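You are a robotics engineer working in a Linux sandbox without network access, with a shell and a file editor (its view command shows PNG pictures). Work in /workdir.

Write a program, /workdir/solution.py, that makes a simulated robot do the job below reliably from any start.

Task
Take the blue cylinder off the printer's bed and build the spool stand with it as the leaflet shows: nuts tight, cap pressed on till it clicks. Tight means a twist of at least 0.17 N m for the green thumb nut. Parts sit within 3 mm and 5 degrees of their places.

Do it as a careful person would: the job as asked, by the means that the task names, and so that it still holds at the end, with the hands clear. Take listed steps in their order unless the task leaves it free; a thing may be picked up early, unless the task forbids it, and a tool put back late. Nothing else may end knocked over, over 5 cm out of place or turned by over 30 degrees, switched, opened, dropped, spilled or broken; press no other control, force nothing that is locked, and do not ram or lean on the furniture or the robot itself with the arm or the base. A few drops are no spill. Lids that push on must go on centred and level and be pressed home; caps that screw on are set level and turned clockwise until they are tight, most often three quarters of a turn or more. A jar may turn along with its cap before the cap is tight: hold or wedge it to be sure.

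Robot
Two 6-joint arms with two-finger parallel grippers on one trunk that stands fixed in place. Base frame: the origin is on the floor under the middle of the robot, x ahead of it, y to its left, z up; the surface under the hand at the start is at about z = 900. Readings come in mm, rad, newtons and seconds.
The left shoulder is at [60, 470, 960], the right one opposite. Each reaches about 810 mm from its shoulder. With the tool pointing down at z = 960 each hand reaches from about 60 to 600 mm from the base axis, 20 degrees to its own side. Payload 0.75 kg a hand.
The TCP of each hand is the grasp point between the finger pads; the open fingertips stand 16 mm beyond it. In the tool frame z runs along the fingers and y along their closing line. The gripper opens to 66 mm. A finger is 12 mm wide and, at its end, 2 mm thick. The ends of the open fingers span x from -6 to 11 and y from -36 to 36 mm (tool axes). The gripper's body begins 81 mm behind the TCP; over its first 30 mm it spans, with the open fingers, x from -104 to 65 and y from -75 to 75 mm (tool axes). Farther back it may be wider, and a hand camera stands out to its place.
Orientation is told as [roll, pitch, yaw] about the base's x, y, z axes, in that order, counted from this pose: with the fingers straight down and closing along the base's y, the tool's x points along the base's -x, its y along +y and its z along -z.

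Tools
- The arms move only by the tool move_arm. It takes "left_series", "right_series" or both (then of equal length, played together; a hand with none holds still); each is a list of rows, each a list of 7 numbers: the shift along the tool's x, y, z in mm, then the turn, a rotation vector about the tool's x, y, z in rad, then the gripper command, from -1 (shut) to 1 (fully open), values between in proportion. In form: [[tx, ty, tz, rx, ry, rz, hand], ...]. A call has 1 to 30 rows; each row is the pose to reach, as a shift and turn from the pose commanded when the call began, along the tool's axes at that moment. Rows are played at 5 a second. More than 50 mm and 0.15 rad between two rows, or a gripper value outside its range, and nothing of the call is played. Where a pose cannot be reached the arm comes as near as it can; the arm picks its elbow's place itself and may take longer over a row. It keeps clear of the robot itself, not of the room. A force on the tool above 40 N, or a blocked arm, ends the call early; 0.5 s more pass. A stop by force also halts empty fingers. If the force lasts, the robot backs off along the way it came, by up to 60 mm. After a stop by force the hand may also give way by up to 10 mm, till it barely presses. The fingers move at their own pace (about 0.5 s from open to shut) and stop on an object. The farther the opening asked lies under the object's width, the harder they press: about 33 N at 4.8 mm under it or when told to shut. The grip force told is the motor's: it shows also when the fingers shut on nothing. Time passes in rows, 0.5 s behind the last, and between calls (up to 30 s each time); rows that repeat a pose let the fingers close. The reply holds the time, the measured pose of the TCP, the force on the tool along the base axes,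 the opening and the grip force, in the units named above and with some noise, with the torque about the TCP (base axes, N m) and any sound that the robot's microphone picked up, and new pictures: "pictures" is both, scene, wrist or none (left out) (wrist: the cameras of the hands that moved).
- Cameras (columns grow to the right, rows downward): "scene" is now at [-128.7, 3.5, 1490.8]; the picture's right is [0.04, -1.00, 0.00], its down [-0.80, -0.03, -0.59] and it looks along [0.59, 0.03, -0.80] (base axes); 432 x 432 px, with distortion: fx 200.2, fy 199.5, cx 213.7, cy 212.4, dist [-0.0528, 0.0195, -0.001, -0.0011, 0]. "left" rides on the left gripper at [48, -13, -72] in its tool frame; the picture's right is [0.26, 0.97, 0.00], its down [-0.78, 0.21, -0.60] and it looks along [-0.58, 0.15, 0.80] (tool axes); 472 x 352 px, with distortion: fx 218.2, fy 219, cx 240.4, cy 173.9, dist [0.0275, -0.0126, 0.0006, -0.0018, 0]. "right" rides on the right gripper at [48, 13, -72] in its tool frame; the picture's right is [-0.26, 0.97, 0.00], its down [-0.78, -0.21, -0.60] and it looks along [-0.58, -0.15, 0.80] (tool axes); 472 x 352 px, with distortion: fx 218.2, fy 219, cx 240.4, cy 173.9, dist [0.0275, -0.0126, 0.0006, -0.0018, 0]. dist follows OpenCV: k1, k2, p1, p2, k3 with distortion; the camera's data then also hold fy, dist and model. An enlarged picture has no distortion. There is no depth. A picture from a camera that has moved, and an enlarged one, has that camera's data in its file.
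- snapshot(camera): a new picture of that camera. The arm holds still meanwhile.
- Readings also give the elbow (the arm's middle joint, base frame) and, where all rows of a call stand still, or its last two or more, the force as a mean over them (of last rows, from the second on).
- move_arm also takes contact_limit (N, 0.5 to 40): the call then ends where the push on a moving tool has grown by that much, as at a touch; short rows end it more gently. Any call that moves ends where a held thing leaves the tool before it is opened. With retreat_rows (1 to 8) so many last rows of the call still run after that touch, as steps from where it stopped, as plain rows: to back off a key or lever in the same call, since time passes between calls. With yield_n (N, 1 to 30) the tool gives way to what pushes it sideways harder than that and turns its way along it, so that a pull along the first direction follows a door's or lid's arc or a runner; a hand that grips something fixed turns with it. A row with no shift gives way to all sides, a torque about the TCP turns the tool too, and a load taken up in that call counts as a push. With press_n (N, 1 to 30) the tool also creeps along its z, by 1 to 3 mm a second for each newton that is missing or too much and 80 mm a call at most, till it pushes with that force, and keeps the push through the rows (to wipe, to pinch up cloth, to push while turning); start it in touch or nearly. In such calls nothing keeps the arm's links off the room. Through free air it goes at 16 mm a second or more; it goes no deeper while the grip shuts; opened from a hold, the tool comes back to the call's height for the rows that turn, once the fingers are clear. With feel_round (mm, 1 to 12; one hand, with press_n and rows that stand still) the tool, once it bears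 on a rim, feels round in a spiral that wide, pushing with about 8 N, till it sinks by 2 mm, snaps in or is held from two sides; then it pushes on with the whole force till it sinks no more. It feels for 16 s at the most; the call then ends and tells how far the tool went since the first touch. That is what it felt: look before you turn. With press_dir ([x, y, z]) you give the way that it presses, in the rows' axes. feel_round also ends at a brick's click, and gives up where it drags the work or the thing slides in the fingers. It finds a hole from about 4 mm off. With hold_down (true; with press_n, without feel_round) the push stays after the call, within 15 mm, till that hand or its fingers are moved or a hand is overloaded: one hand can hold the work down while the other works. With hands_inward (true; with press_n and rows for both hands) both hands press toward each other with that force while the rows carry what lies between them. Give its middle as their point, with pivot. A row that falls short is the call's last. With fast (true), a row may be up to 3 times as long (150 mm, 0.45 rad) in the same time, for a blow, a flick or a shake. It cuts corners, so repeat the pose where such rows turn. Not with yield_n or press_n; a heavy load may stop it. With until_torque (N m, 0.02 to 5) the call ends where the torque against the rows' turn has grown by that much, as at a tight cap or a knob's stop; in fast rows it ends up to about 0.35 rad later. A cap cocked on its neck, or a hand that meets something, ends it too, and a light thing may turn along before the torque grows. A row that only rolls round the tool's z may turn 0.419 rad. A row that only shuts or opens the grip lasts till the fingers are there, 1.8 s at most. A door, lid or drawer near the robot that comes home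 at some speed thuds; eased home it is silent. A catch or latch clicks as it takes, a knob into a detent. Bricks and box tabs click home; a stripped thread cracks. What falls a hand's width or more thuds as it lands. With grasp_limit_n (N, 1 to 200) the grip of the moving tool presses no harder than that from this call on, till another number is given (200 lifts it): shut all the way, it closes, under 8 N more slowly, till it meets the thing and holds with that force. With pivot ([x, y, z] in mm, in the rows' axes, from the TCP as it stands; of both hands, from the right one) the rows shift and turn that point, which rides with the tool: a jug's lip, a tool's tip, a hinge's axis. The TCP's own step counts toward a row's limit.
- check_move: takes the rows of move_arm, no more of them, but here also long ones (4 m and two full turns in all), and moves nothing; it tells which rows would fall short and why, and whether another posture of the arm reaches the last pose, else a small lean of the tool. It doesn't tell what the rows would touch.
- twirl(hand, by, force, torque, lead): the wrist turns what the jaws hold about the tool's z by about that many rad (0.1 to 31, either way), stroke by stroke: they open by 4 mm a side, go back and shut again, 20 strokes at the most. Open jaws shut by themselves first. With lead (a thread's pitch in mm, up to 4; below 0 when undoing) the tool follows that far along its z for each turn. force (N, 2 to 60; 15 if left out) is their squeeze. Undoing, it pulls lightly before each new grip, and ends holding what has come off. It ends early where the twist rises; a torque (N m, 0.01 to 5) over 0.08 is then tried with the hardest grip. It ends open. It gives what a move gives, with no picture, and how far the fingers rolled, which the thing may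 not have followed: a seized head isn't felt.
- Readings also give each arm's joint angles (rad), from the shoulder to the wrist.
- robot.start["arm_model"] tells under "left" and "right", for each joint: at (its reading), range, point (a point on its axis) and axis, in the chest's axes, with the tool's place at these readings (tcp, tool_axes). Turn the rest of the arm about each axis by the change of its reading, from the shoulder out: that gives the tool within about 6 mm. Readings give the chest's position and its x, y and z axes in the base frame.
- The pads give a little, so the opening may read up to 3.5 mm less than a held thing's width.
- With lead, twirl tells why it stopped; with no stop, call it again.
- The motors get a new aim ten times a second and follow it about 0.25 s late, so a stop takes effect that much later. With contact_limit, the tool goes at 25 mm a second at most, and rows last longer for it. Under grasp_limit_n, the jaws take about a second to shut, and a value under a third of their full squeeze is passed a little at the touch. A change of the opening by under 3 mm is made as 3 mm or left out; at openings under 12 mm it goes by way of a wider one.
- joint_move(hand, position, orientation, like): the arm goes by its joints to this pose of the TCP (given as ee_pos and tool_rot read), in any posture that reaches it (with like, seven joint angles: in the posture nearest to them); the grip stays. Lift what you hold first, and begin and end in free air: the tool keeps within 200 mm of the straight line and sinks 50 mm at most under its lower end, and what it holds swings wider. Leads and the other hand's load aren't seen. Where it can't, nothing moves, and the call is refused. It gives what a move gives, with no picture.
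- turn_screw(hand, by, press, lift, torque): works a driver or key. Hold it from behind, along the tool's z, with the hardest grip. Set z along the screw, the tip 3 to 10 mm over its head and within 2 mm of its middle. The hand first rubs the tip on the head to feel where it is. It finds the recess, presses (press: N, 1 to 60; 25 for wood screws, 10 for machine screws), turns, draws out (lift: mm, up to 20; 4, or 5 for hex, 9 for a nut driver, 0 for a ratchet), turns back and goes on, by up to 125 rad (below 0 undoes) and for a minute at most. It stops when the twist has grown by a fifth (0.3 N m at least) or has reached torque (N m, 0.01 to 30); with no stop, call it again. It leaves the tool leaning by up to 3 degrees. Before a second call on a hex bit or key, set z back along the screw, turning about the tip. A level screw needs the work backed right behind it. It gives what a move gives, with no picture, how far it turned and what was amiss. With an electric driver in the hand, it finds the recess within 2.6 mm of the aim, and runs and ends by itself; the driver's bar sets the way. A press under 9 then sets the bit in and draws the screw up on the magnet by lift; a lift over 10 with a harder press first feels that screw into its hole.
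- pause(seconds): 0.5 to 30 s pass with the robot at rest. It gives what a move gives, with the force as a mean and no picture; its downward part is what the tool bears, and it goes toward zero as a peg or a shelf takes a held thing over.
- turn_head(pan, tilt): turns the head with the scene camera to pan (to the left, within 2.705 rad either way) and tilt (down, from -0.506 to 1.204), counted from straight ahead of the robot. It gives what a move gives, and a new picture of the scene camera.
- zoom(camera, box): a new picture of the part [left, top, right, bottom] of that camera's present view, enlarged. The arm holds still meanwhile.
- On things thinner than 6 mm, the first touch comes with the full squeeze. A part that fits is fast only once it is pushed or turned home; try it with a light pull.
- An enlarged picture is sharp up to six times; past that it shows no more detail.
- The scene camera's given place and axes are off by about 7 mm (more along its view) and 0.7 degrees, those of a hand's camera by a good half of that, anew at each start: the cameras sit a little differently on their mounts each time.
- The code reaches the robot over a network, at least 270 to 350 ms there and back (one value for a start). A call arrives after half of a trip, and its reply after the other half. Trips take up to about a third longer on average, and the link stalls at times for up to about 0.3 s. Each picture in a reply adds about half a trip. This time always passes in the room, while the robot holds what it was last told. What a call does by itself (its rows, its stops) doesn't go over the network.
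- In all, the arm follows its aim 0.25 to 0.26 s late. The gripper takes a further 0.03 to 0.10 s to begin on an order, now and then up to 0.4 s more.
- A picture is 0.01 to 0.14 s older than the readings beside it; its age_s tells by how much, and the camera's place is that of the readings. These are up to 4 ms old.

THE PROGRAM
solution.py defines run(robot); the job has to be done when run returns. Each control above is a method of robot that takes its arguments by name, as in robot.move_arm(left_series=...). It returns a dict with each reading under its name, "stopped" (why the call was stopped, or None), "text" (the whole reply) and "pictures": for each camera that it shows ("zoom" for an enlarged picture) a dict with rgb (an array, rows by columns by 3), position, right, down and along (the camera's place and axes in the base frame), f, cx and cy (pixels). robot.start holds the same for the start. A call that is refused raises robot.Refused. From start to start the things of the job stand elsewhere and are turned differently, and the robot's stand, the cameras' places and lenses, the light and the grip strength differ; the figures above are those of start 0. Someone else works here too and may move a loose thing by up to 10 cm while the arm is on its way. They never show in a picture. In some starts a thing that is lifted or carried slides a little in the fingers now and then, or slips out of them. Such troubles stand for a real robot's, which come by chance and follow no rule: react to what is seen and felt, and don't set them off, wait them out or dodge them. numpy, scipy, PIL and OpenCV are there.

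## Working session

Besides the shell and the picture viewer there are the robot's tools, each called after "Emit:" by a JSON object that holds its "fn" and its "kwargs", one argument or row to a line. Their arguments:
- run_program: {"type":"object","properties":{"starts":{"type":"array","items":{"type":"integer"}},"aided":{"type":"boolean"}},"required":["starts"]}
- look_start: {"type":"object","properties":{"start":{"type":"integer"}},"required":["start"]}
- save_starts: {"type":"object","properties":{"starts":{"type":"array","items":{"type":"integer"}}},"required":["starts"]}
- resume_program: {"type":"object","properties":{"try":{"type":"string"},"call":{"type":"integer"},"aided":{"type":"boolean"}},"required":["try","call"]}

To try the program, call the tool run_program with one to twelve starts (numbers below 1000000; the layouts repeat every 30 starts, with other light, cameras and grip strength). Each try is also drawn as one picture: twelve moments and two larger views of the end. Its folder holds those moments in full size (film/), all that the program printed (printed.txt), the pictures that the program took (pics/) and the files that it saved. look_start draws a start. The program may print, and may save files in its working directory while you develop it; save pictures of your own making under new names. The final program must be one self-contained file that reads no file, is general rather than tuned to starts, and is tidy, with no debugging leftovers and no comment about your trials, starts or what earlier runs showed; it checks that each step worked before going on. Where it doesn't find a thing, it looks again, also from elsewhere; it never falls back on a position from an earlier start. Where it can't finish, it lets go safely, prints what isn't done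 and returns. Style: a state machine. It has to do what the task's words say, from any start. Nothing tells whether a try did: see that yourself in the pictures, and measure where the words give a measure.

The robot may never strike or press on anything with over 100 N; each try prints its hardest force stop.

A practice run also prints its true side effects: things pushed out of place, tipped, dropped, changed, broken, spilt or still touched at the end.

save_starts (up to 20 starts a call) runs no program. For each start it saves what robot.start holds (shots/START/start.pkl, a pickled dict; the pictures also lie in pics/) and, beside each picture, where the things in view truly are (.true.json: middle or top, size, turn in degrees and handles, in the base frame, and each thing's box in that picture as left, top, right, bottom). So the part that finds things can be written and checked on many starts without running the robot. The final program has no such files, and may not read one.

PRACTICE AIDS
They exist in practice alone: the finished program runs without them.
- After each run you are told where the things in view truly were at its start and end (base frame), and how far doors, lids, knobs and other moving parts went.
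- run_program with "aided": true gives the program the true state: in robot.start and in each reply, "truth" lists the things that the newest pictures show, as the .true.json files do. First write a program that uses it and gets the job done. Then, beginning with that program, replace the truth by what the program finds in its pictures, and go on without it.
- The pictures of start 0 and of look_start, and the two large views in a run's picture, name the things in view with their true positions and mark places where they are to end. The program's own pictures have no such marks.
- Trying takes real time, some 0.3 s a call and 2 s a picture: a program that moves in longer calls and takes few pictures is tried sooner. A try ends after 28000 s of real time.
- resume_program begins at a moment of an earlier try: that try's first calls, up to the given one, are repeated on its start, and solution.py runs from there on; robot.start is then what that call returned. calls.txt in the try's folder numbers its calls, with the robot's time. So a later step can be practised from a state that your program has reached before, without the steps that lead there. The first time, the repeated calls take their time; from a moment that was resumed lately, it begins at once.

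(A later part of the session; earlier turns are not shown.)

```bash
cd /workdir && cat src/10_geometry.py src/20_shapes.py
```

```text
"""Builds the spool stand: cylinder, clamp, two nuts, bearing, platter, cap.

The outlines of the parts are fitted to the pictures, and one Kalman filter turns the fits into
the places of the parts together with the errors of the joints and cameras. A state machine plans,
makes and checks one step of the leaflet after the other. Lengths are in mm, angles in rad.
"""
import itertools
import re
from dataclasses import dataclass, field

import cv2
import numpy as np
from scipy.spatial.distance import cdist
from scipy.spatial.transform import Rotation

TABLE_Z = 900.0
SIDES, OTHER = ("left", "right"), {"left": "right", "right": "left"}
UP = np.array([0.0, 0.0, 1.0])


class Setback(Exception):
    """A step did not work out, and the state machine has to take stock."""


# ---------------------------------------------------------------- poses

def frame(place=(0, 0, 0), axes=None):
    pose = np.eye(4)
    pose[:3, 3] = place
    if axes is not None:
        pose[:3, :3] = axes
    return pose


def turned(x=0.0, y=0.0, z=0.0):
    """The pose that is turned by this rotation vector."""
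    return frame(axes=cv2.Rodrigues(np.array([x, y, z], float))[0])


def raised(pose, height):
    return frame(UP * height) @ pose


def inverse(pose):
    return frame(-pose[:3, :3].T @ pose[:3, 3], pose[:3, :3].T)


def carry(pose, points):
    return np.asarray(points) @ pose[:3, :3].T + pose[:3, 3]


def from_twist(twist):
    return frame(twist[:3]) @ turned(*twist[3:])


def to_twist(pose):
    return np.r_[pose[:3, 3], Rotation.from_matrix(pose[:3, :3]).as_rotvec()]


def blend(start, end, share):
    return start @ from_twist(share * to_twist(inverse(start) @ end))


def apart(start, end):
    """How far, and by how much of a turn, two poses differ."""
    return length(to_twist(inverse(start) @ end).reshape(2, 3))


def adjoint(pose):
    """Takes a small twist from the pose's own axes to those of its parent."""
    axes = pose[:3, :3]
    return np.block([[axes, np.cross(pose[:3, 3], axes.T).T], [np.zeros((3, 3)), axes]])


def bearing_of(vector):
    return float(np.arctan2(vector[1], vector[0]))


def tilt_of(pose):
    return float(np.arccos(np.clip(pose[2, 2], -1, 1)))


def wrapped(angle, period=2 * np.pi):
    return (angle + period / 2) % period - period / 2


def length(vectors):
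    return np.linalg.norm(vectors, axis=-1)


def circle(radius, height, count):
    angles = np.arange(count) * 2 * np.pi / count
    return np.c_[radius * np.cos(angles), radius * np.sin(angles), np.full(count, float(height))]


# ---------------------------------------------------------------- the arm's build

SHOULDER = {"left": np.array([60.0, 470.0, 960.0]), "right": np.array([60.0, -470.0, 960.0])}
UPPER_ARM, FOREARM, HAND, ELBOW_CRANK = 305.85, 300.0, 199.71, 0.196
JOINT_AXIS = (2, 1, 1, 2, 1, 2)
JOINT_LOW = np.array([-2.9, -1.6, 0.52, -1.42, -1.6, -2.85])
JOINT_HIGH = np.array([2.9, 1.17, 2.85, 1.42, 2.08, 2.85])
FULL_OPENING, FINGERTIP = 66.0, 16.0


def link_frames(side, q):
    """The frames of waist, shoulder, elbow, forearm, wrist and tool."""
    waist = frame(SHOULDER[side]) @ turned(z=q[0])
    shoulder = waist @ turned(y=q[1])
    elbow = shoulder @ frame(UPPER_ARM * np.array([np.sin(ELBOW_CRANK), 0, np.cos(ELBOW_CRANK)])) @ turned(y=q[2])
    forearm = elbow @ frame(UP * FOREARM) @ turned(z=q[3])
    wrist = forearm @ turned(y=q[4])
    return waist, shoulder, elbow, forearm, wrist, wrist @ frame(UP * HAND) @ turned(z=q[5])


def tool_at(side, q):
    return link_frames(side, q)[-1]


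def joint_twists(side, q):
    """How each joint moves the tool, as twists about the base's origin."""
    return np.array([np.r_[np.cross(link[:3, 3], link[:3, axis]), link[:3, axis]]
                     for link, axis in zip(link_frames(side, q), JOINT_AXIS)]).T


def joints_for(side, pose):
    """The joint angles for a pose of the tool, or None where it is out of reach."""
    wrist = pose[:3, 3] - HAND * pose[:3, 2] - SHOULDER[side]
    span = length(wrist)
    cosine = (span ** 2 - UPPER_ARM ** 2 - FOREARM ** 2) / (2 * UPPER_ARM * FOREARM)
    if abs(cosine) > 0.985:
        return None
    bend = np.arccos(cosine)
    upper = np.arccos(wrist[2] / span) - np.arctan2(FOREARM * np.sin(bend), UPPER_ARM + FOREARM * cosine)
    rest = (turned(z=bearing_of(wrist)) @ turned(y=upper + bend))[:3, :3].T @ pose[:3, :3]
    roll = np.arctan(rest[1, 2] * rest[0, 2] / max(rest[0, 2] ** 2, 0.0025))
    rest = turned(z=-roll)[:3, :3] @ rest
    if abs(rest[1, 2]) > 0.02:
        return None
    return np.array([bearing_of(wrist), upper - ELBOW_CRANK, bend + ELBOW_CRANK, roll,
                     np.arctan2(rest[0, 2], rest[2, 2]), np.arctan2(rest[1, 0], rest[1, 1])])


def tool_pose(place, heading, lean):
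    """Fingers that close level and across the heading, and lean from straight down towards it."""
    return frame(place) @ turned(z=heading) @ turned(y=np.pi - lean)


def heading_to(side, place):
    return bearing_of(np.asarray(place)[:2] - SHOULDER[side][:2])


def camera_mount(side):
    sign = 1 if side == "left" else -1
    axes = [[0.256 * sign, 0.9667, 0], [-0.7757, 0.2055 * sign, -0.5967], [-0.5768, 0.1528 * sign, 0.8025]]
    return frame((48.2, -12.9 * sign, -72), Rotation.from_matrix(np.transpose(axes)).as_matrix())


FINGER_BALLS = np.array([(x * sign, y, z, radius) for sign in (-1, 1) for x, y, z, radius in (
    (3, 1, 12, 4), (5, 3, 3, 5), (6, 5, -8, 7), (8, 7, -21, 9), (10, 9, -36, 12), (11, 10, -53, 13),
    (10, 10, -70, 13))], float)
PALM_BALLS = np.array([(x, y, -97, 16) for x in (-13, 13) for y in range(-60, 61, 20)]
                      + [(x, y, z, 22) for x, z in ((-83, -103), (-52, -116)) for y in (-13, 13)]
                      + [(51, y, -78, 14) for y in (-13, 13)]
                      + [(0, 0, z, 36) for z in (-135, -168, -200)], float)


def finger_faces(opening):
    """For each finger the planes (normal, offset) that bound it, in the tool's frame."""
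    half = opening / 2
    faces = np.array([(0, 0, 1, FINGERTIP + 1.5), (1, 0, 0.295, 12.5), (-1, 0, 0.295, 12.5),
                      (0, -1, 0, -half), (0, 1, 0.29, half + 9.5), (0, 0, -1, 75)])
    return faces, faces * (1, -1, 1, 1)


def body_balls(side, q, opening):
    """Balls (x, y, z, radius) that cover the fingers first, then the hand and the arm."""
    _, shoulder, elbow, forearm, _, tool = link_frames(side, q)
    finger = FINGER_BALLS + (0, opening / 2, 0, 0)
    hand = np.vstack([finger, finger * (1, -1, 1, 1), PALM_BALLS])
    return np.vstack([
        np.c_[carry(tool, hand[:, :3]), hand[:, 3]],
        np.c_[carry(forearm, [(-5, 0, -35), (-8, 0, -70)]), np.full(2, 40)],
        np.c_[carry(elbow, np.arange(0, 201, 33)[:, None] * UP), np.full(7, 30)],
        np.c_[np.linspace(shoulder[:3, 3], elbow[:3, 3], 6), np.full(6, 42)]])


# ---------------------------------------------------------------- shapes
# Each solid gives its outline as seen from an eye: points, tangents, outward normals and the
# sign of the step in the picture's channel on the way out (0: either).

class Lathe:
    """A turned solid; its profile (radius, height) runs outwards, upwards and back inwards."""

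    def __init__(self, profile, x=0.0, step=-1, skip=()):
        self.profile, self.origin = np.array(profile, float), np.array([x, 0.0, 0.0])
        self.step, self.skip = step, skip
        self.runs = np.roll(self.profile, -1, 0) - self.profile
        self.normals = self.runs[:, ::-1] * (1, -1) / length(self.runs)[:, None]
        cells = np.round((self.profile + (0, 1)) * 5).astype(np.int32)
        self.section = cv2.fillPoly(np.zeros(cells.max(0)[::-1] + 2, np.uint8), [cells], 1)

    def holds(self, points):
        rows = np.clip((points[..., 2] + 1.1) * 5, 0, self.section.shape[0] - 1)
        radius = np.hypot(points[..., 0] - self.origin[0], points[..., 1])
        columns = np.minimum((radius + 0.1) * 5, self.section.shape[1] - 1)
        return self.section[rows.astype(int), columns.astype(int)] > 0

    def outline(self, eye):
        eye = eye - self.origin
        for i, (radius, height) in enumerate(self.profile):
            before, after, run = self.normals[i - 1], self.normals[i], self.runs[i]
            if radius > 0 and i not in self.skip and before[0] * after[1] > before[1] * after[0]:
                out = circle(1, 0, int(20 + 2.2 * radius))
                points = out * radius + UP * height
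                faces = [((eye - points) * (out * n[0] + UP * n[1])).sum(1) > 0 for n in (before, after)]
                points, out = points[faces[0] != faces[1]], out[faces[0] != faces[1]]
                mean = (before + after) / length(before + after)
                yield points + self.origin, np.cross(UP, out), out * mean[0] + UP * mean[1], self.step
            if radius > 0 and after[0] > 0.1:
                cosine = (radius - (eye[2] - height) * after[1] / after[0]) / max(length(eye[:2]), 1e-6)
                count = max(1, int(length(run) / (1.2 if radius < 13 else 2.5)))
                shares = (np.arange(count)[:, None] + 0.5) / count
                for sign in (-1, 1) if abs(cosine) < 1 else ():
                    out = turned(z=bearing_of(eye) + sign * np.arccos(cosine))[:3, 0]
                    along = out * run[0] + UP * run[1]
                    yield (self.origin + out * radius + UP * height + shares * along, along / length(along),
                           out * after[0] + UP * after[1], self.step)


class Block:
    """A box; with no step it only hides what lies behind it."""

    def __init__(self, low, high, step=-1, pose=np.eye(4)):
        self.ends, self.step, self.pose = np.array([low, high], float), step, pose

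    def holds(self, points):
        points = carry(inverse(self.pose), points)
        return ((points > self.ends[0]) & (points < self.ends[1])).all(-1)

    def distance(self, points):
        beyond = abs(carry(inverse(self.pose), points) - self.ends.mean(0)) - (self.ends[1] - self.ends[0]) / 2
        return length(np.maximum(beyond, 0)) + np.minimum(beyond.max(-1), 0)

    def skin(self):
        return carry(self.pose, list(itertools.product(*self.ends.T)))

    def outline(self, eye):
        axes = self.pose[:3, :3].T
        for a, i, j in itertools.product(range(3), (0, 1), (0, 1)) if self.step is not None else ():
            b, c = (a + 1) % 3, (a + 2) % 3
            along = np.arange(self.ends[0, a] + 2, self.ends[1, a] - 1.5, 3.5)
            points = np.zeros((len(along), 3))
            points[:, a], points[:, b], points[:, c] = along, self.ends[i, b], self.ends[j, c]
            points = carry(self.pose, points)
            one, other = axes[b] * (2 * i - 1), axes[c] * (2 * j - 1)
            rim = ((eye - points) @ one > 0) != ((eye - points) @ other > 0)
            yield points[rim], axes[a], (one + other) / np.sqrt(2), self.step


class Rim:
    """A circle on a flat face, across which the shade changes."""

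    def __init__(self, radius, height, step, pose=np.eye(4)):
        count = int(20 + 2 * radius)
        self.points = carry(pose, circle(radius, height, count))
        self.out, self.axis, self.step = circle(1, 0, count) @ pose[:3, :3].T, pose[:3, 2], step

    def holds(self, points):
        return np.zeros(points.shape[:-1], bool)

    def outline(self, eye):
        sight = eye - self.points
        seen = sight @ self.axis > 0.12 * length(sight)
        yield self.points[seen], np.cross(self.axis, self.out[seen]), self.out[seen], self.step


class Drum:
    """A plain cylinder to keep clear of."""

    def __init__(self, radius, low, high, x=0.0):
        self.radius, self.low, self.high, self.x = radius, low, high, x

    def distance(self, points):
        out = np.hypot(points[..., 0] - self.x, points[..., 1]) - self.radius
        over = np.maximum(points[..., 2] - self.high, self.low - points[..., 2])
        return np.hypot(np.maximum(out, 0), np.maximum(over, 0)) + np.minimum(np.maximum(out, over), 0)

    def skin(self):
        heights = np.linspace(self.low, self.high, 2 + int((self.high - self.low) / 25))
        return np.vstack([circle(self.radius, z, int(6 + self.radius / 3)) for z in heights]) + (self.x, 0, 0)


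@dataclass
class Shape:
    channel: str
    solids: list
    bulk: list
    marks: tuple = ()
    heading_marks: tuple = ()

    def __post_init__(self):
        self.skin = np.vstack([solid.skin() for solid in self.bulk])
        self.round = not any(isinstance(solid, Block) for solid in self.solids)


def ring_marks(*pairs):
    """Pairs of circles (radius, height); the channel is stronger on the first than on the second."""
    return tuple(np.vstack([circle(*pair[k], 16) for pair in pairs]) for k in (0, 1))


STUD_X, STUD_TOP, PLATE_TOP, RING_TOP = 62.0, 63.0, 14.0, 19.0
POST_HEIGHT, CYLINDER_HEIGHT, CAP_HEIGHT, BED_HEIGHT = 32.0, 136.0, 21.0, 93.0
RIB_COUNT = 24
RIB = 2 * np.pi / RIB_COUNT
PLATE_EDGE = np.array([(x, y * 55, 8) for x in range(-75, 76, 25) for y in (-1, 1)]
                      + [(x * 90, y, 8) for x in (-1, 1) for y in range(-40, 41, 20)], float)
CLAMP_SPINE = np.array([(x * sign, 0, 31) for x in (40, 46, 52, 68) for sign in (-1, 1)] * 2, float)
SHAFT_SPINE = np.array([(0, 0, z) for z in range(55, 130, 10)] * 2, float)
ACROSS = np.repeat([(0, 1.0, 0), (0, -1.0, 0)], 8, axis=0)
SHEET = frame((0, 0, 3)) @ turned(y=-1.06)
PANEL = SHEET @ frame((46.5, 0, 0))
LABEL = np.array([(0, y, 386) for y in (-125, -110, -90, 90, 110, 125)], float)

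SHAPES = {
    "base": Shape(
        "grey", [Block((-89.7, -54.5, 2.3), (89.7, 54.5, 12.9), 1), Rim(33, 18.6, 1), Rim(36.7, 18.6, -1)]
        + [Lathe([(0, 36), (2.85, 36), (2.85, 61.6), (1.5, 63), (0, 63)], x, 0, (1,)) for x in (-STUD_X, STUD_X)],
        [Block((-90, -55, 0), (90, 55, PLATE_TOP)), Drum(37, 0, 19)]
        + [Drum(3, 0, STUD_TOP, x) for x in (-STUD_X, STUD_X)],
        ring_marks(((34.8, 18.6), (26, 18.6)), ((34.8, 18.6), (43, 18.6))),
        (PLATE_EDGE * (1.14, 1.22, 1), PLATE_EDGE * (0.92, 0.86, 1))),
    "cylinder": Shape(
        "blue", [Lathe([(0, 0), (30.5, 0), (31, 0.5), (31, 10.5), (15.1, 47.3), (15, 130), (10, 136), (0, 136)])],
        [Drum(31, 0, 22), Drum(24, 22, 42), Drum(15, 42, CYLINDER_HEIGHT)],
        (np.vstack([SHAFT_SPINE, circle(25, 3, 16)[4:13], (0, 0, 128)]),
         np.vstack([SHAFT_SPINE + 22 * ACROSS, circle(39, 0, 16)[4:13], (0, 0, 150)]))),
    "clamp": Shape(
        "red", [Lathe([(29, 22.7), (31.1, 22.7), (31.1, 33.6), (23.2, 50), (16, 50), (16, 48)]),
                Block((29, -8.9, 24.3), (55, 8.9, 31.8)), Block((-55, -8.9, 24.3), (-29, 8.9, 31.8))]
        + [Lathe([(0, 0), (9.2, 0), (9.2, 31.5), (8.5, 32.2), (0, 32.2)], x) for x in (-STUD_X, STUD_X)],
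        [Drum(31, 23, 40), Drum(26, 40, 50)] + [Drum(9.5, 0, POST_HEIGHT, x) for x in (-62, 62)]
        + [Drum(10, 25, POST_HEIGHT, x) for x in (-49, -37, 37, 49)],
        ring_marks(((19.5, 50), (54, 35)), ((26, 42), (54, 35))),
        (CLAMP_SPINE, CLAMP_SPINE + 28 * ACROSS)),
    "nut": Shape(
        "green", [Lathe([(0, 0), (7.8, 0), (7.8, 4.6), (11.5, 4.6), (12.3, 5.4), (12.3, 13.1), (10.4, 15), (0, 15)]),
                  Rim(3.3, 15, 1)],
        [Drum(12.5, 0, 15)], ring_marks(((8, 15), (24, 8)))),
    "bearing": Shape(
        "grey", [Lathe([(16.5, 0), (27.3, 0), (27.3, 12), (16.5, 12)], step=0, skip=range(4)),
                 Rim(16.7, 12, 0), Rim(19.5, 12, -1), Rim(24.3, 12, 1), Rim(27.2, 12, 0)],
        [Drum(27.5, 0, 12)], ring_marks(((18, 12), (21.9, 12)), ((25.9, 12), (21.9, 12)))),
    "platter": Shape(
        "grey", [Lathe([(16.2, 0), (50, 0), (50, 4), (25, 4), (25, 52), (16.2, 52)], step=0, skip=range(6)),
                 Rim(16.2, 52, 1), Rim(24.7, 52, -1), Rim(50, 4, -1)],
        [Drum(50, 0, 4), Drum(25, 4, 52)],
        ring_marks(((20.5, 52), (13, 52)), ((22, 52), (8, 52)), ((45, 4), (56, 2)))),
    "cap": Shape(
        "red", [Lathe([(0, 0), (21.1, 0), (21.1, 17.8), (18, 21.1), (0, 21.1)])],
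        [Drum(21, 0, 21)], ring_marks(((15, 21), (36, 10)), ((6, 21), (36, 10)))),
    "leaflet": Shape(
        "grey", [Block((-34.3, -56, 0), (34.3, 56, 0.1), 1, PANEL), Rim(31.1, 0.2, -1, PANEL),
                 Block((0, -78, -4), (299, 342, -1), None, SHEET)],
        [Block((-3, -79, -6), (302, 343, 2), pose=SHEET), Block((0, -79, 0), (193, 343, 4))],
        (carry(PANEL, circle(23, 0, 16)[[1, 3, 5, 7, 9, 11, 13, 15] * 2]),
         carry(PANEL, [(x, y, 0) for x in (-27, -18, 18, 27) for y in (-48, -38, 38, 48)]))),
    "printer": Shape(
        "grey", [Block((0, -130.5, 376), (0.1, 130.5, 396))],
        [Block((-6, 125, 0), (130, 180, 430)), Block((-22, -400, 0), (150, -187, 430)),
         Block((-6, -190, 345), (130, 130, 430)), Block((10, -190, 272), (130, 80, 350)),
         Block((-45, -122, 0), (160, 62, 92)), Block((-73, -92, 0), (0, 33, 68)), Block((-6, -190, 0), (130, 130, 60))],
        (np.vstack([LABEL, LABEL, LABEL[[0, 5] * 3]]),
         np.vstack([LABEL + 16 * UP, LABEL - 16 * UP, LABEL[[0, 5] * 3] * (1, 1.1, 1)]))),
}


def kind_of(name):
    return name.split()[0]


def shape_of(name):
    return SHAPES[kind_of(name)]
```

```bash
cd /workdir && cat src/30_vision.py
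```

```text
# ---------------------------------------------------------------- pictures

class View:
    """One picture, split into channels that each bring out a kind of part."""

    def __init__(self, camera, picture, balls=np.zeros((0, 4)), wedges=()):
        self.camera, self.rgb = camera, picture["rgb"]
        self.size = np.array(self.rgb.shape[1::-1])
        self.focal = np.array([picture["f"], picture.get("fy", picture["f"])])
        self.centre = np.array([picture["cx"], picture["cy"]])
        self.distortion = picture.get("dist", np.zeros(5))
        self.balls, self.wedges = balls, wedges
        image = cv2.GaussianBlur(self.rgb.astype(np.float32), (0, 0), 0.7)
        pale = image[(image.min(2) > 0.62 * image.max(2)) & (image.min(2) > 50) & (image.max(2) < 245)]
        if len(pale) > 500:
            image /= np.median(pale / pale.mean(1, keepdims=True), axis=0)
        red, green, blue = image.transpose(2, 0, 1)
        self.channels = {"grey": (red + green + blue) / 3, "red": red - green, "blue": blue - red,
                         "green": green - (red + blue) / 2}

    def pixels(self, points):
        """Where points, given in the camera's frame, lie in the picture."""
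        depth = np.maximum(points[..., 2], 1.0)
        x, y = points[..., 0] / depth, points[..., 1] / depth
        k1, k2, p1, p2 = self.distortion[:4]
        square = np.minimum(x * x + y * y, 3)
        bulge = 1 + k1 * square + k2 * square ** 2 + 2 * np.clip(p1 * y + p2 * x, -0.02, 0.02)
        return np.stack([x * bulge + p2 * square, y * bulge + p1 * square], -1) * self.focal + self.centre

    def shows(self, pixels):
        return ((pixels > 3) & (pixels < self.size - 4)).all(-1)

    def sees(self, points):
        """Which points lie in the picture with none of the robot's balls and wedges in front of them."""
        free = self.shows(self.pixels(points)) & (points[:, 2] > 15)
        shares = np.clip(points @ self.balls[:, :3].T / length(points)[:, None] ** 2, 0, 1)
        free &= (length(shares[..., None] * points[:, None] - self.balls[:, :3]) > self.balls[:, 3]).all(1)
        for faces in self.wedges:
            rates = points @ faces[:, :3].T + 1e-9
            shares = faces[:, 3] / rates
            free &= np.where(rates < 0, shares, 0).max(1) >= np.where(rates > 0, shares, 1).min(1).clip(max=1)
        return free

    def slopes(self, pose, points):
        """How the pixels of a body's points move with each part of its twist."""
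        here = self.pixels(carry(pose, points))
        return np.stack([self.pixels(carry(pose @ from_twist(step), points)) - here
                         for step in np.eye(6) * 1e-4], -1) / 1e-4


def sample(image, pixels):
    return cv2.remap(image, pixels.astype(np.float32), None, cv2.INTER_LINEAR, borderMode=cv2.BORDER_REPLICATE)


class Outline:
    """The edges of a shape that a view should show, with the shape at a pose in the camera's frame."""

    SIGHT_STEPS = np.r_[np.arange(1.5, 16, 1.0), np.arange(16, 170, 2.5)][:, None]

    def __init__(self, view, shape, pose, others):
        eye = inverse(pose)[:3, 3]
        rows = [np.c_[points, np.broadcast_to(along, points.shape), np.broadcast_to(out, points.shape),
                      np.full(len(points), step)]
                for solid in shape.solids for points, along, out, step in solid.outline(eye)]
        rows = np.vstack(rows + [np.zeros((0, 10))])
        self.whole = len(rows)
        rows = rows[view.sees(carry(pose, rows[:, :3]))]
        sight = (eye - rows[:, :3]) / length(eye - rows[:, :3])[:, None]
        rays = (rows[:, :3] + 0.3 * (rows[:, 6:9] + UP * (rows[:, 8:9] >= 0)))[:, None] \
            + sight[:, None] * np.minimum(self.SIGHT_STEPS, length(eye - rows[:, :3])[:, None, None])
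        free = np.ones(len(rows), bool)
        for other, where in [(shape, pose)] + others:
            local = carry(inverse(where) @ pose, rays)
            for solid in other.solids:
                free &= ~solid.holds(local).any(1)
        rows = rows[free]
        self.points, self.steps = rows[:, :3], rows[:, 9]
        self.pixels = view.pixels(carry(pose, self.points))
        along, out = (view.pixels(carry(pose, self.points + 0.1 * rows[:, k:k + 3])) - self.pixels for k in (3, 6))
        self.along = along / np.maximum(length(along), 1e-9)[:, None]
        across = self.along[:, ::-1] * (-1, 1)
        self.across = across * np.sign((across * out).sum(1))[:, None]

    def signed(self, slopes):
        return np.where(self.steps[:, None] == 0, abs(slopes), slopes * self.steps[:, None])

    def best_shift(self, image, spread):
        """The shift in the picture, within about this covariance, that puts most of it on edges."""
        reach = min(3 * np.sqrt(np.linalg.eigvalsh(spread)[1]), 120)
        stride = max(1.5, reach / 30)
        line = np.arange(-np.ceil(reach / stride), np.ceil(reach / stride) + 1) * stride
        shifts = np.stack(np.meshgrid(line, line), -1).reshape(-1, 2)
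        image = cv2.GaussianBlur(image, (0, 0), stride * 0.6)
        ahead, behind = (sample(image, (self.pixels + s * self.across)[:, None] + shifts) for s in (stride, -stride))
        score = np.sqrt(np.clip(self.signed(ahead - behind), 0, 50)).mean(0)
        score *= 1 - 0.015 * (shifts @ np.linalg.inv(spread) * shifts).sum(1)
        return shifts[score.argmax()]

    def nearest_edges(self, view, channel, pixels, reach, grain):
        """For each point the pixel of the edge across it, whether there is one, and its strength."""
        offsets = np.arange(-reach - 1, reach + 1.01, 0.5)

        def steps(image, span):
            ahead, behind = (sum(sample(image, (pixels + k * self.along)[:, None]
                                        + self.across[:, None] * (offsets + shift)[:, None]) for k in (-1, 0, 1))
                             for shift in (span, -span))
            return (ahead - behind) / 3

        slopes = self.signed(steps(view.channels[channel], 0.5))
        if channel == "grey":
            slopes -= self.signed(steps(view.channels[channel], 4)).clip(0) / 8
        else:
            hue = np.clip(self.signed(steps(view.channels[channel], 5 * grain)) / 25, 0, 1)
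            slopes = hue * np.hypot(slopes.clip(0), steps(view.channels["grey"], 0.5))
        before, here, after = slopes[:, :-2], slopes[:, 1:-1], slopes[:, 2:]
        peaks = (here >= before) & (here > after) & (here > 2.2)
        score = peaks * np.sqrt(abs(here)) * np.exp(-0.5 * (offsets[1:-1] / reach) ** 2)
        best = np.arange(len(score)), score.argmax(1)
        fine = 0.25 * (before - after)[best] / np.minimum((before - 2 * here + after)[best], -1e-3)
        found = score[best] > 0
        return pixels + self.across * (found * (offsets[1:-1][best[1]] + fine))[:, None], found, here[best]


@dataclass
class Fit:
    """A shape's pose in the camera's frame, with what the picture alone says about it."""
    pose: np.ndarray
    quality: float = 0.0
    share: float = 0.0
    contrast: float = 0.0
    information: np.ndarray = None
    pull: np.ndarray = None

    @property
    def good(self):
        return self.quality > 0.6 and self.contrast > 4.5


def fit_shape(view, shape, guess, spread, others=()):
    """Moves a shape from a guess with this covariance until its outline lies on the picture's edges."""
    image, pose, firmness = view.channels[shape.channel], guess, np.linalg.inv(spread)
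    outline = Outline(view, shape, pose, list(others))
    if len(outline.points) < 12:
        return Fit(pose)
    middle = outline.points.mean(0, keepdims=True) * (UP if shape.round else 1)
    scale = view.focal[0] / length(carry(pose, middle))[0]
    slopes = view.slopes(pose, middle)[0]
    blur = slopes @ spread @ slopes.T + np.eye(2)
    if np.trace(blur) > 8:
        pose = pose @ from_twist(spread @ slopes.T @ np.linalg.solve(blur, outline.best_shift(image, blur)))
    grain = np.hypot(0.3, 0.12 * scale)
    reaches = [36, 30, 24, 20] * int(np.trace(blur) > (25 * grain) ** 2) + [16, 10, 6, 4]
    for stage, reach in enumerate(np.ceil(np.array(reaches) * grain)):
        if stage % 2 == 0:
            outline = Outline(view, shape, pose, list(others))
        if len(outline.points) < 12:
            return Fit(pose)
        edges, found, strength = outline.nearest_edges(
            view, shape.channel, view.pixels(carry(pose, outline.points)), reach, grain)
        slopes = np.einsum("nk,nkj->nj", outline.across, view.slopes(pose, outline.points))
        slopes[:, 5] *= not shape.round
        for _ in range(5):
            misses = ((edges - view.pixels(carry(pose, outline.points))) * outline.across).sum(1)
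            weights = found / (1 + (3 * misses / reach) ** 2) ** 2 * min(0.3, 16 / len(found)) / grain ** 2
            information, pull = slopes.T @ (slopes * weights[:, None]), slopes.T @ (weights * misses)
            step = np.linalg.solve(information + firmness, pull + firmness @ to_twist(inverse(pose) @ guess))
            pose = pose @ from_twist(step)
    on_edge = found & (abs(misses) < 2.6 * grain)
    contrast = float(np.median(strength[on_edge])) if on_edge.any() else 0.0
    return Fit(pose, on_edge.mean(), len(found) / outline.whole, contrast, information, pull - information @ step)


def candidates(view, camera, shape, level, region, count):
    """Upright poses on a level, within a region (low and high corner), where a shape's marks show best."""
    to_camera, image = inverse(camera), view.channels[shape.channel]
    pad = int(max(abs(points[:, :2]).max() for points in shape.marks)) + 1
    low, size = np.array(region[0], int), (np.array(region[1]) - region[0]).astype(int)
    grid = np.stack(np.meshgrid(*(np.arange(-pad, n + pad) for n in size), indexing="ij"), -1) + low
    flat = (grid @ to_camera[:3, :2].T + to_camera[:3, 3]).astype(np.float32)
    layers = {}

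    def shade(point):
        x, y, z = np.round(point + (pad, pad, level)).astype(int)
        if z not in layers:
            pixels = view.pixels(flat + to_camera[:3, 2] * z)
            layers[z] = np.where(view.shows(pixels), sample(image, pixels), np.nan)
        return layers[z][x:x + size[0], y:y + size[1]]

    score = sum(np.nan_to_num(np.tanh((shade(a) - shade(b)) / 35)) for a, b in zip(*shape.marks)) / len(shape.marks[0])
    for _ in range(count):
        x, y = np.unravel_index(score.argmax(), score.shape)
        if score[x, y] < 0.2:
            return
        score[max(x - 15, 0):x + 16, max(y - 15, 0):y + 16] = 0
        yield best_heading(view, camera, shape, frame((*(low + (x, y)), level)))


def best_heading(view, camera, shape, pose):
    """The pose, turned by up to a right angle so that the shape's heading marks show best."""
    if not shape.heading_marks:
        return pose
    poses = [pose @ turned(z=heading) for heading in np.radians(np.arange(-90, 90, 3))]
    strong, weak = (sample(view.channels[shape.channel],
                           np.array([view.pixels(carry(inverse(camera) @ pose, points)) for pose in poses]))
                    for points in shape.heading_marks)
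    return poses[np.tanh((strong - weak) / 60).sum(1).argmax()]


def rib_angle(view, pose):
    """How the ribs of a nut at this pose in the camera's frame are turned, up to a whole rib."""
    out, eye = circle(1, 0, 360), inverse(pose)[:3, 3]
    facing, wave = (out[:, :2] @ eye[:2] / length(eye[:2]) - 0.5).clip(0), 0
    for height in (7, 9, 11):
        points = carry(pose, 12.1 * out + height * UP)
        weights = facing * view.sees(points) + 1e-9
        shades = np.log(sample(view.channels["grey"], view.pixels(points)[None])[0] + 5)
        wave += np.fft.rfft((shades - np.average(shades, weights=weights)) * weights)[RIB_COUNT]
    return -np.angle(wave) / RIB_COUNT
```

```bash
cd /workdir && cat src/40_belief.py src/50_arm.py
```

```text
# ---------------------------------------------------------------- what is where

RESTING = (8, 8, 0.2, 0.002, 0.002, 0.08)
JOINT_ERROR = (0.02, 0.008, 0.012, 0.05, 0.05, 0.06)
WOBBLE = np.array([0.4, 0.4, 0.5, 0.003, 0.003, 0.003])
FIT_FLOOR = np.diag(np.square([0.1, 0.1, 0.1, 0.002, 0.002, 0.002]))


class Belief:
    """A Kalman filter over a tree of poses: hands, cameras and things, and the joints' zero errors."""

    def __init__(self):
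        self.parent, self.local, self.slot = {}, {}, {}
        self.spread = np.zeros((0, 0))
        self.read = {}
        self.zero = {side: np.zeros(6) for side in SIDES}
        for side in SIDES:
            self.reset(side + " joints", JOINT_ERROR)
            self.put(side, None, np.eye(4), WOBBLE)
            self.put(side + " camera", side, camera_mount(side), (3, 3, 4, 0.006, 0.006, 0.006))

    def reset(self, name, sigma):
        if name not in self.slot:
            self.slot[name] = slice(len(self.spread), len(self.spread) + 6)
            self.spread = np.pad(self.spread, (0, 6))
        self.spread[self.slot[name]] = self.spread[:, self.slot[name]] = 0
        self.loosen(name, sigma)

    def loosen(self, name, sigma):
        self.spread[self.slot[name], self.slot[name]] += np.diag(np.square(sigma))

    def put(self, name, parent, local, sigma):
        self.parent[name], self.local[name] = parent, local
        self.reset(name, sigma)

    def forget(self, name):
        self.parent.pop(name, None)
        self.local.pop(name, None)

    def things(self):
        return [name for name in self.local if kind_of(name) in SHAPES]

    def joints(self, side):
        return self.read[side] + self.zero[side]

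    def arm_moved(self, side, reading):
        """Takes a new reading of the joints; what was known of the hand's wobble fades with the way."""
        keep = np.exp(-length(reading - self.read.get(side, reading)) / 0.5)
        self.read[side] = reading
        self.local[side] = blend(np.eye(4), self.local[side], keep)
        self.spread[self.slot[side]] *= keep
        self.spread[:, self.slot[side]] *= keep
        self.loosen(side, WOBBLE * np.sqrt(1 - keep ** 2))

    def pose(self, name):
        if name is None:
            return np.eye(4)
        above = tool_at(name, self.joints(name)) if name in SIDES else self.pose(self.parent[name])
        return above @ self.local[name]

    def place(self, name):
        return self.pose(name)[:3, 3]

    def sensitivity(self, name):
        if name is None:
            return np.zeros((6, len(self.spread)))
        rows = self.sensitivity(self.parent[name])
        rows[:, self.slot[name]] = adjoint(self.pose(name))
        if name in SIDES:
            rows[:, self.slot[name + " joints"]] = joint_twists(name, self.joints(name))
        return rows

    def relative(self, name, other):
        """A pose in another's frame, and how its twist depends on the filter's errors."""
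        pose = self.pose(name)
        slopes = adjoint(inverse(pose)) @ (self.sensitivity(name) - self.sensitivity(other))
        return inverse(self.pose(other)) @ pose, slopes

    def attach(self, name, parent):
        self.local[name], slopes = self.relative(name, parent)
        self.parent[name] = parent
        change = np.eye(len(self.spread))
        change[self.slot[name]] = slopes
        self.spread = change @ self.spread @ change.T

    def correct(self, slopes, misses, noise, gate=np.inf):
        """The Kalman update; it is left out where the misses are beyond the gate."""
        weight = np.linalg.inv(slopes @ self.spread @ slopes.T + noise)
        if misses @ weight @ misses > gate:
            return False
        gain = self.spread @ slopes.T @ weight
        change = gain @ misses
        self.spread = self.spread - gain @ slopes @ self.spread
        self.spread = (self.spread + self.spread.T) / 2
        for name in self.local:
            self.local[name] = self.local[name] @ from_twist(change[self.slot[name]])
        for side in SIDES:
            self.zero[side] += change[self.slot[side + " joints"]]
        return True

    def others_in(self, view, name, place):
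        """The known things that may stand between a view's camera and a place."""
        camera = self.pose(view.camera)
        way = np.linspace(place, camera[:3, 3], 30)
        return [(shape_of(other), inverse(camera) @ self.pose(other)) for other in self.things()
                if other != name and self.distance(other, way).min() < 95]

    def distance(self, name, points):
        local = carry(inverse(self.pose(name)), points)
        return np.min([solid.distance(local) for solid in shape_of(name).bulk], axis=0)

    def match(self, view, name):
        guess, slopes = self.relative(name, view.camera)
        spread = 2 * slopes @ self.spread @ slopes.T + 9 * FIT_FLOOR
        return fit_shape(view, shape_of(name), guess, spread, self.others_in(view, name, self.place(name)))

    def accept(self, view, name, fit):
        """Learns from a fit, if it is a good one and agrees with what is known."""
        if not fit.good:
            return False
        guess, slopes = self.relative(name, view.camera)
        values, vectors = np.linalg.eigh(fit.information)
        vectors, roots = vectors[:, values > 1e-4].T, np.sqrt(values[values > 1e-4])
        whiten = roots[:, None] * vectors
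        misses = whiten @ to_twist(inverse(guess) @ fit.pose) + vectors @ fit.pull / roots
        return self.correct(whiten @ slopes, misses, np.eye(len(roots)) + whiten @ FIT_FLOOR @ whiten.T, gate=40)

    def see(self, views, name, doubt=None):
        """Whether any of the views shows a thing where it is expected, or else within a wider doubt."""
        seen = any([self.accept(view, name, self.match(view, name)) for view in views])
        if not seen and doubt is not None:
            before = self.spread.copy()
            self.loosen(name, doubt)
            seen = self.see(views, name)
            if not seen:
                self.spread = before
        return seen

    def pin(self, name, guide, seat, sigma):
        """Learns that a thing sits upright in a seat that is known from its guide."""
        pose, slopes = self.pose(name), self.relative(name, guide)[1]
        misses = to_twist(inverse(pose) @ frame(seat[:3, 3]) @ turned(z=bearing_of(pose[:, 0])))
        self.correct(slopes[:5], misses[:5], np.diag(np.square(sigma)))

    def taken(self, view, name, place):
        """Whether another known thing stands at a place, or one of the same kind in line with it."""
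        eye = self.place(view.camera)
        return any(self.distance(other, place + 6 * UP) < 0 or kind_of(other) == kind_of(name)
                   and length(np.cross(self.place(other) - eye, place - eye)) < 16 * length(place - eye)
                   for other in self.things() if other != name and other != "printer")

    def discover(self, views, name, region, level=TABLE_Z, sigma=RESTING):
        """Looks for a thing that stands upright anywhere in a region, and tells whether it was found."""
        self.forget(name)
        found = []
        for view in views:
            for pose in candidates(view, self.pose(view.camera), shape_of(name), level, region, 4):
                if not self.taken(view, name, pose[:3, 3]):
                    self.put(name, None, pose, np.multiply(sigma, 0.3))
                    guess = self.relative(name, view.camera)[0]
                    spread = self.spread[self.slot[name], self.slot[name]] + 100 * FIT_FLOOR
                    fit = fit_shape(view, shape_of(name), guess, spread, self.others_in(view, name, pose[:3, 3]))
                    if fit.good and fit.share > 0.4:
                        found.append((fit.quality * (fit.share * min(fit.contrast, 15)) ** 0.3, view, pose, fit))
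        for _, view, pose, fit in sorted(found, key=lambda entry: -entry[0]):
            self.put(name, None, pose, np.multiply(sigma, (4, 4, 1, 1, 1, 4)))
            if self.accept(view, name, fit):
                return True
        self.forget(name)
        return False


# ---------------------------------------------------------------- driving the robot

JOINT_SIGNS = {"left": np.array([-1, 1, 1, -1, 1, -1]), "right": np.ones(6)}
STIFFNESS = 1000 * np.array([43.0, 265.0, 227.0, 10.4, 37.0, 10.4])
ROWS_PER_CALL = 30
SCENE = "scene camera"
REST = {"left": np.array([-2.0, -0.12, 1.6, 0, 1.66, 0]), "right": np.array([-0.75, -0.25, 1.65, 0, 1.74, 0])}


def motor_lead(q, way):
    """How far each motor must be aimed past its angle against weight and friction, going this way."""
    hand = np.sin(q[1] + q[2] + q[4])
    arm = np.sin(q[1] + ELBOW_CRANK) + 0.65 * np.sin(q[1] + q[2]) + 0.15 * hand
    sag = np.array([0, -2.5 - 17.5 * arm, -6.5, 9 * np.sin(q[3]) * np.sin(q[4]), -2.7 * hand, 0])
    return (sag + way * np.array([3, 5.5 + 11 * arm, 8, 2.5, 3.4, 3.2])) / 1000


class Arm:
    """Drives one arm along true joint angles, aiming each motor ahead by what sag and friction take."""

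    def __init__(self, rig, side):
        self.rig, self.belief, self.side, self.camera = rig, rig.belief, side, side + " camera"
        self.sag_trim, self.friction_trim = np.zeros(6), np.zeros(6)
        self.command, self.adrift = self.read_pose(), False
        self.grip = FULL_OPENING
        self.held = None

    def reading(self, name):
        return np.array(self.rig.reply[f"{self.side}_{name}"], float)

    def read_pose(self):
        return frame(self.reading("ee_pos"), Rotation.from_euler("xyz", self.reading("tool_rot")).as_matrix()) \
            @ turned(y=np.pi)

    def read_joints(self):
        """The joint readings, sharpened by the finer reading of the tool's place."""
        q = np.delete(self.reading("joint angles"), 2) * JOINT_SIGNS[self.side]
        tool = tool_at(self.side, q)
        weights = np.array([10, 10, 10, 2000, 2000, 2000])
        slopes = weights[:, None] * adjoint(inverse(tool)) @ joint_twists(self.side, q)
        misses = weights * to_twist(inverse(tool) @ self.read_pose())
        return q + np.linalg.solve(slopes.T @ slopes + 2000 ** 2 * np.eye(6), slopes.T @ misses)

    @property
    def joints(self):
        return self.belief.joints(self.side)

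    @property
    def pose(self):
        return self.belief.pose(self.side)

    @property
    def opening(self):
        return float(self.reading("opening"))

    def holding(self, pose):
        """The pose of the tool that has its part at this pose, spun so that the jaws close across it."""
        hold = inverse(self.belief.local[self.held])
        spin = np.pi / 2 - bearing_of(hold[:, 1])
        return pose @ turned(z=spin if shape_of(self.held).round else spin - wrapped(spin, np.pi)) @ hold

    def solve(self, pose):
        q = joints_for(self.side, pose @ inverse(self.belief.local[self.side]))
        if q is None:
            raise Setback(f"a pose is out of the {self.side} arm's reach")
        return q

    def aim(self, q, way):
        return q - self.belief.zero[self.side] + motor_lead(q, way) + self.sag_trim + way * self.friction_trim

    def conclude(self, reply, command):
        """Notes what the motors now aim at; after a stop that has to be guessed from where the arm is."""
        why = reply["stopped"] or ("out of reach" in reply["text"] and "a row was out of reach")
        self.command = tool_at(self.side, self.aim(self.joints, 0)) if why else command
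        if why:
            for arm in self.rig.arms.values():
                arm.adrift = True
            raise Setback(f"the {self.side} arm: {why}")

    def play(self, poses, **options):
        """Sends commanded poses as rows."""
        for first in range(0, len(poses), ROWS_PER_CALL):
            batch = poses[first:first + ROWS_PER_CALL]
            rows = [[*map(float, to_twist(inverse(self.command) @ pose)), 2 * self.grip / FULL_OPENING - 1]
                    for pose in batch]
            self.conclude(self.rig.call("move_arm", **{self.side + "_series": rows}, **options), batch[-1])

    def open_to(self, opening):
        self.grip = min(opening, FULL_OPENING)
        self.play([self.command] * 2)

    def follow(self, path, pace=30.0, push=None, jaws=None, **options):
        """Sets the jaws, then goes through joint angles at a pace in mm a row.

        In touch with something it pushes down with so many newtons; in free air it learns from what it misses.
        """
        here, poses = self.joints, [self.command] * (1 if jaws is None else 2)
        self.grip = self.grip if jaws is None else min(jaws, FULL_OPENING)
        for q in path:
            way = np.clip((q - here) / 0.0008, -1, 1)
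            here = np.where(abs(way) == 1, q, here)
            load = -(push or 0) * np.r_[UP, np.cross(tool_at(self.side, q)[:3, 3], UP)]
            give = load @ joint_twists(self.side, q) / STIFFNESS
            start, end = poses[-1], tool_at(self.side, self.aim(q, way) + give)
            shift, turn = apart(start, end)
            count = int(max(shift / pace, turn / (0.3 if options.get("fast") else 0.148))) + 1
            poses += [blend(start, end, (k + 1) / count) for k in range(count)]
        self.play(poses[1:] + poses[-1:] * (push is None), **options)
        if push is None and path[-1][2] > 0.9 and not self.adrift:
            short = 0.15 * np.clip(path[-1] - self.joints, -0.005, 0.005) * (abs(way) == 1)
            self.sag_trim = np.clip(self.sag_trim + short, -0.009, 0.009)
            self.friction_trim = np.clip(self.friction_trim + way * short, -0.006, 0.006)

    def glide(self, goal, start=None, pace=15.0, **options):
        """Moves the tool along a straight line."""
        start = self.pose if start is None else start
        count = int(apart(start, goal)[0] / (0.9 * pace)) + 1
        self.follow([self.solve(blend(start, goal, (k + 1) / count)) for k in range(count)], pace, **options)

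    def settle(self, goal, across, upright=2.5, tries=4):
        """Corrects the tool's pose until it is that near to the goal."""
        for _ in range(tries):
            miss = self.pose[:3, 3] - goal[:3, 3]
            if length(miss[:2]) < across and abs(miss[2]) < upright and apart(goal, self.pose)[1] < across / 40:
                break
            self.glide(goal)

    def swing_to_rest(self):
        """Lets the robot go there by its joints, after which the motors' aim is known exactly."""
        aim = self.aim(REST[self.side], 0)
        pose = tool_at(self.side, aim)
        angles = Rotation.from_matrix((pose @ turned(y=np.pi))[:3, :3]).as_euler("xyz")
        like = np.insert(aim * JOINT_SIGNS[self.side], 2, 0)
        self.conclude(self.rig.call("joint_move", hand=self.side, position=pose[:3, 3].tolist(),
                                    orientation=angles.tolist(), like=like.tolist()), pose)
        self.adrift, self.sag_trim = False, np.zeros(6)

    def path(self, corners):
        """Joint angles from here through these corners; the forearm is rolled level where the wrist is straight."""
        steps = (0.07, 0.07, 0.11, 0.12, 0.12, 0.12)
        path = np.vstack([np.linspace(a, b, 2 + int((abs(b - a) / steps).max()))[1:]
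                          for a, b in zip([self.joints] + corners, corners)])
        reads = path[:-1] - self.belief.zero[self.side]
        roll = reads[:, 3] * np.clip((0.4 - abs(reads[:, 4])) / 0.25, 0, 1)
        path[:-1] += np.outer(roll, (0, 0, 0, -1, 0, 1))
        return path

    def move(self, goal):
        """Takes the arm to these joint angles by a way that is clear of all known things."""
        self.follow(Room(self.rig, self.side, load=self.held).route(goal), pace=48)

    @property
    def resting(self):
        return abs(self.joints - REST[self.side]).max() < 0.2

    def rest(self):
        if self.adrift or not self.resting:
            self.move(REST[self.side])
            self.swing_to_rest()

    def back_off(self):
        poses = (backed(self.pose, distance) for distance in (50, 35, 20))
        self.glide(next((pose for pose in poses if joints_for(self.side, backed(pose, 5)) is not None), self.pose))


class Rig:
    """The robot with its arms and cameras, and the belief that they feed."""

    def __init__(self, robot):
        self.robot, self.reply, self.belief = robot, robot.start, Belief()
        self.arms = {side: Arm(self, side) for side in SIDES}
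        self.lenses = {name: View(name, picture) for name, picture in robot.start["pictures"].items()}
        self.clicked = False
        self.note(robot.start)

    def note(self, reply):
        self.reply = reply
        self.clicked |= bool(re.search("heard:.*(snap|click)", reply.get("text", "")))
        for side, arm in self.arms.items():
            self.belief.arm_moved(side, arm.read_joints())
        return reply

    def call(self, control, **arguments):
        try:
            return self.note(getattr(self.robot, control)(**arguments))
        except self.robot.Refused as refusal:
            raise Setback(f"{control} was refused: {refusal}") from refusal

    def face_table(self):
        picture = self.call("turn_head", pan=0.0, tilt=0.7)["pictures"]["scene"]
        axes = Rotation.from_matrix(np.transpose([picture[axis] for axis in ("right", "down", "along")]))
        self.belief.put(SCENE, None, frame(picture["position"], axes.as_matrix()), (5, 5, 8, 0.01, 0.01, 0.01))

    def view(self, camera, points, margin=12.0):
        """An enlarged picture of these points, or None if the camera does not face them."""
        lens, to_camera = self.lenses[kind_of(camera)], inverse(self.belief.pose(camera))
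        points = carry(to_camera, points)
        if not lens.sees(points).any():
            return None
        pixels = np.vstack([lens.pixels(points + (k, k, 0)) for k in (-margin, margin)]).clip(0, lens.size)
        half = lens.size * np.clip((np.ptp(pixels, axis=0) / lens.size).max(), 1 / 6, 1) / 2
        middle = np.clip((pixels.min(0) + pixels.max(0)) / 2, half, lens.size - half)
        box = [int(round(edge)) for edge in (*(middle - half), *(middle + half))]
        picture = self.robot.zoom(camera=kind_of(camera), box=box)["pictures"]["zoom"]
        balls, wedges = [], []
        for arm in self.arms.values():
            hand = to_camera @ arm.pose
            for faces in finger_faces(arm.opening):
                normals = faces[:, :3] @ hand[:3, :3].T
                wedges.append(np.c_[normals, faces[:, 3] + normals @ hand[:3, 3]])
            if arm.camera != camera:
                balls.append(body_balls(arm.side, arm.joints, arm.opening)[2 * len(FINGER_BALLS):])
        balls = np.vstack(balls)
        return View(camera, picture, np.c_[carry(to_camera, balls[:, :3]), balls[:, 3] + 5], wedges)

    def views(self, cameras, names, margin=12.0):
        points = np.vstack([carry(self.belief.pose(name), shape_of(name).skin) for name in names])
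        return list(filter(None, (self.view(camera, points, margin) for camera in cameras)))
```

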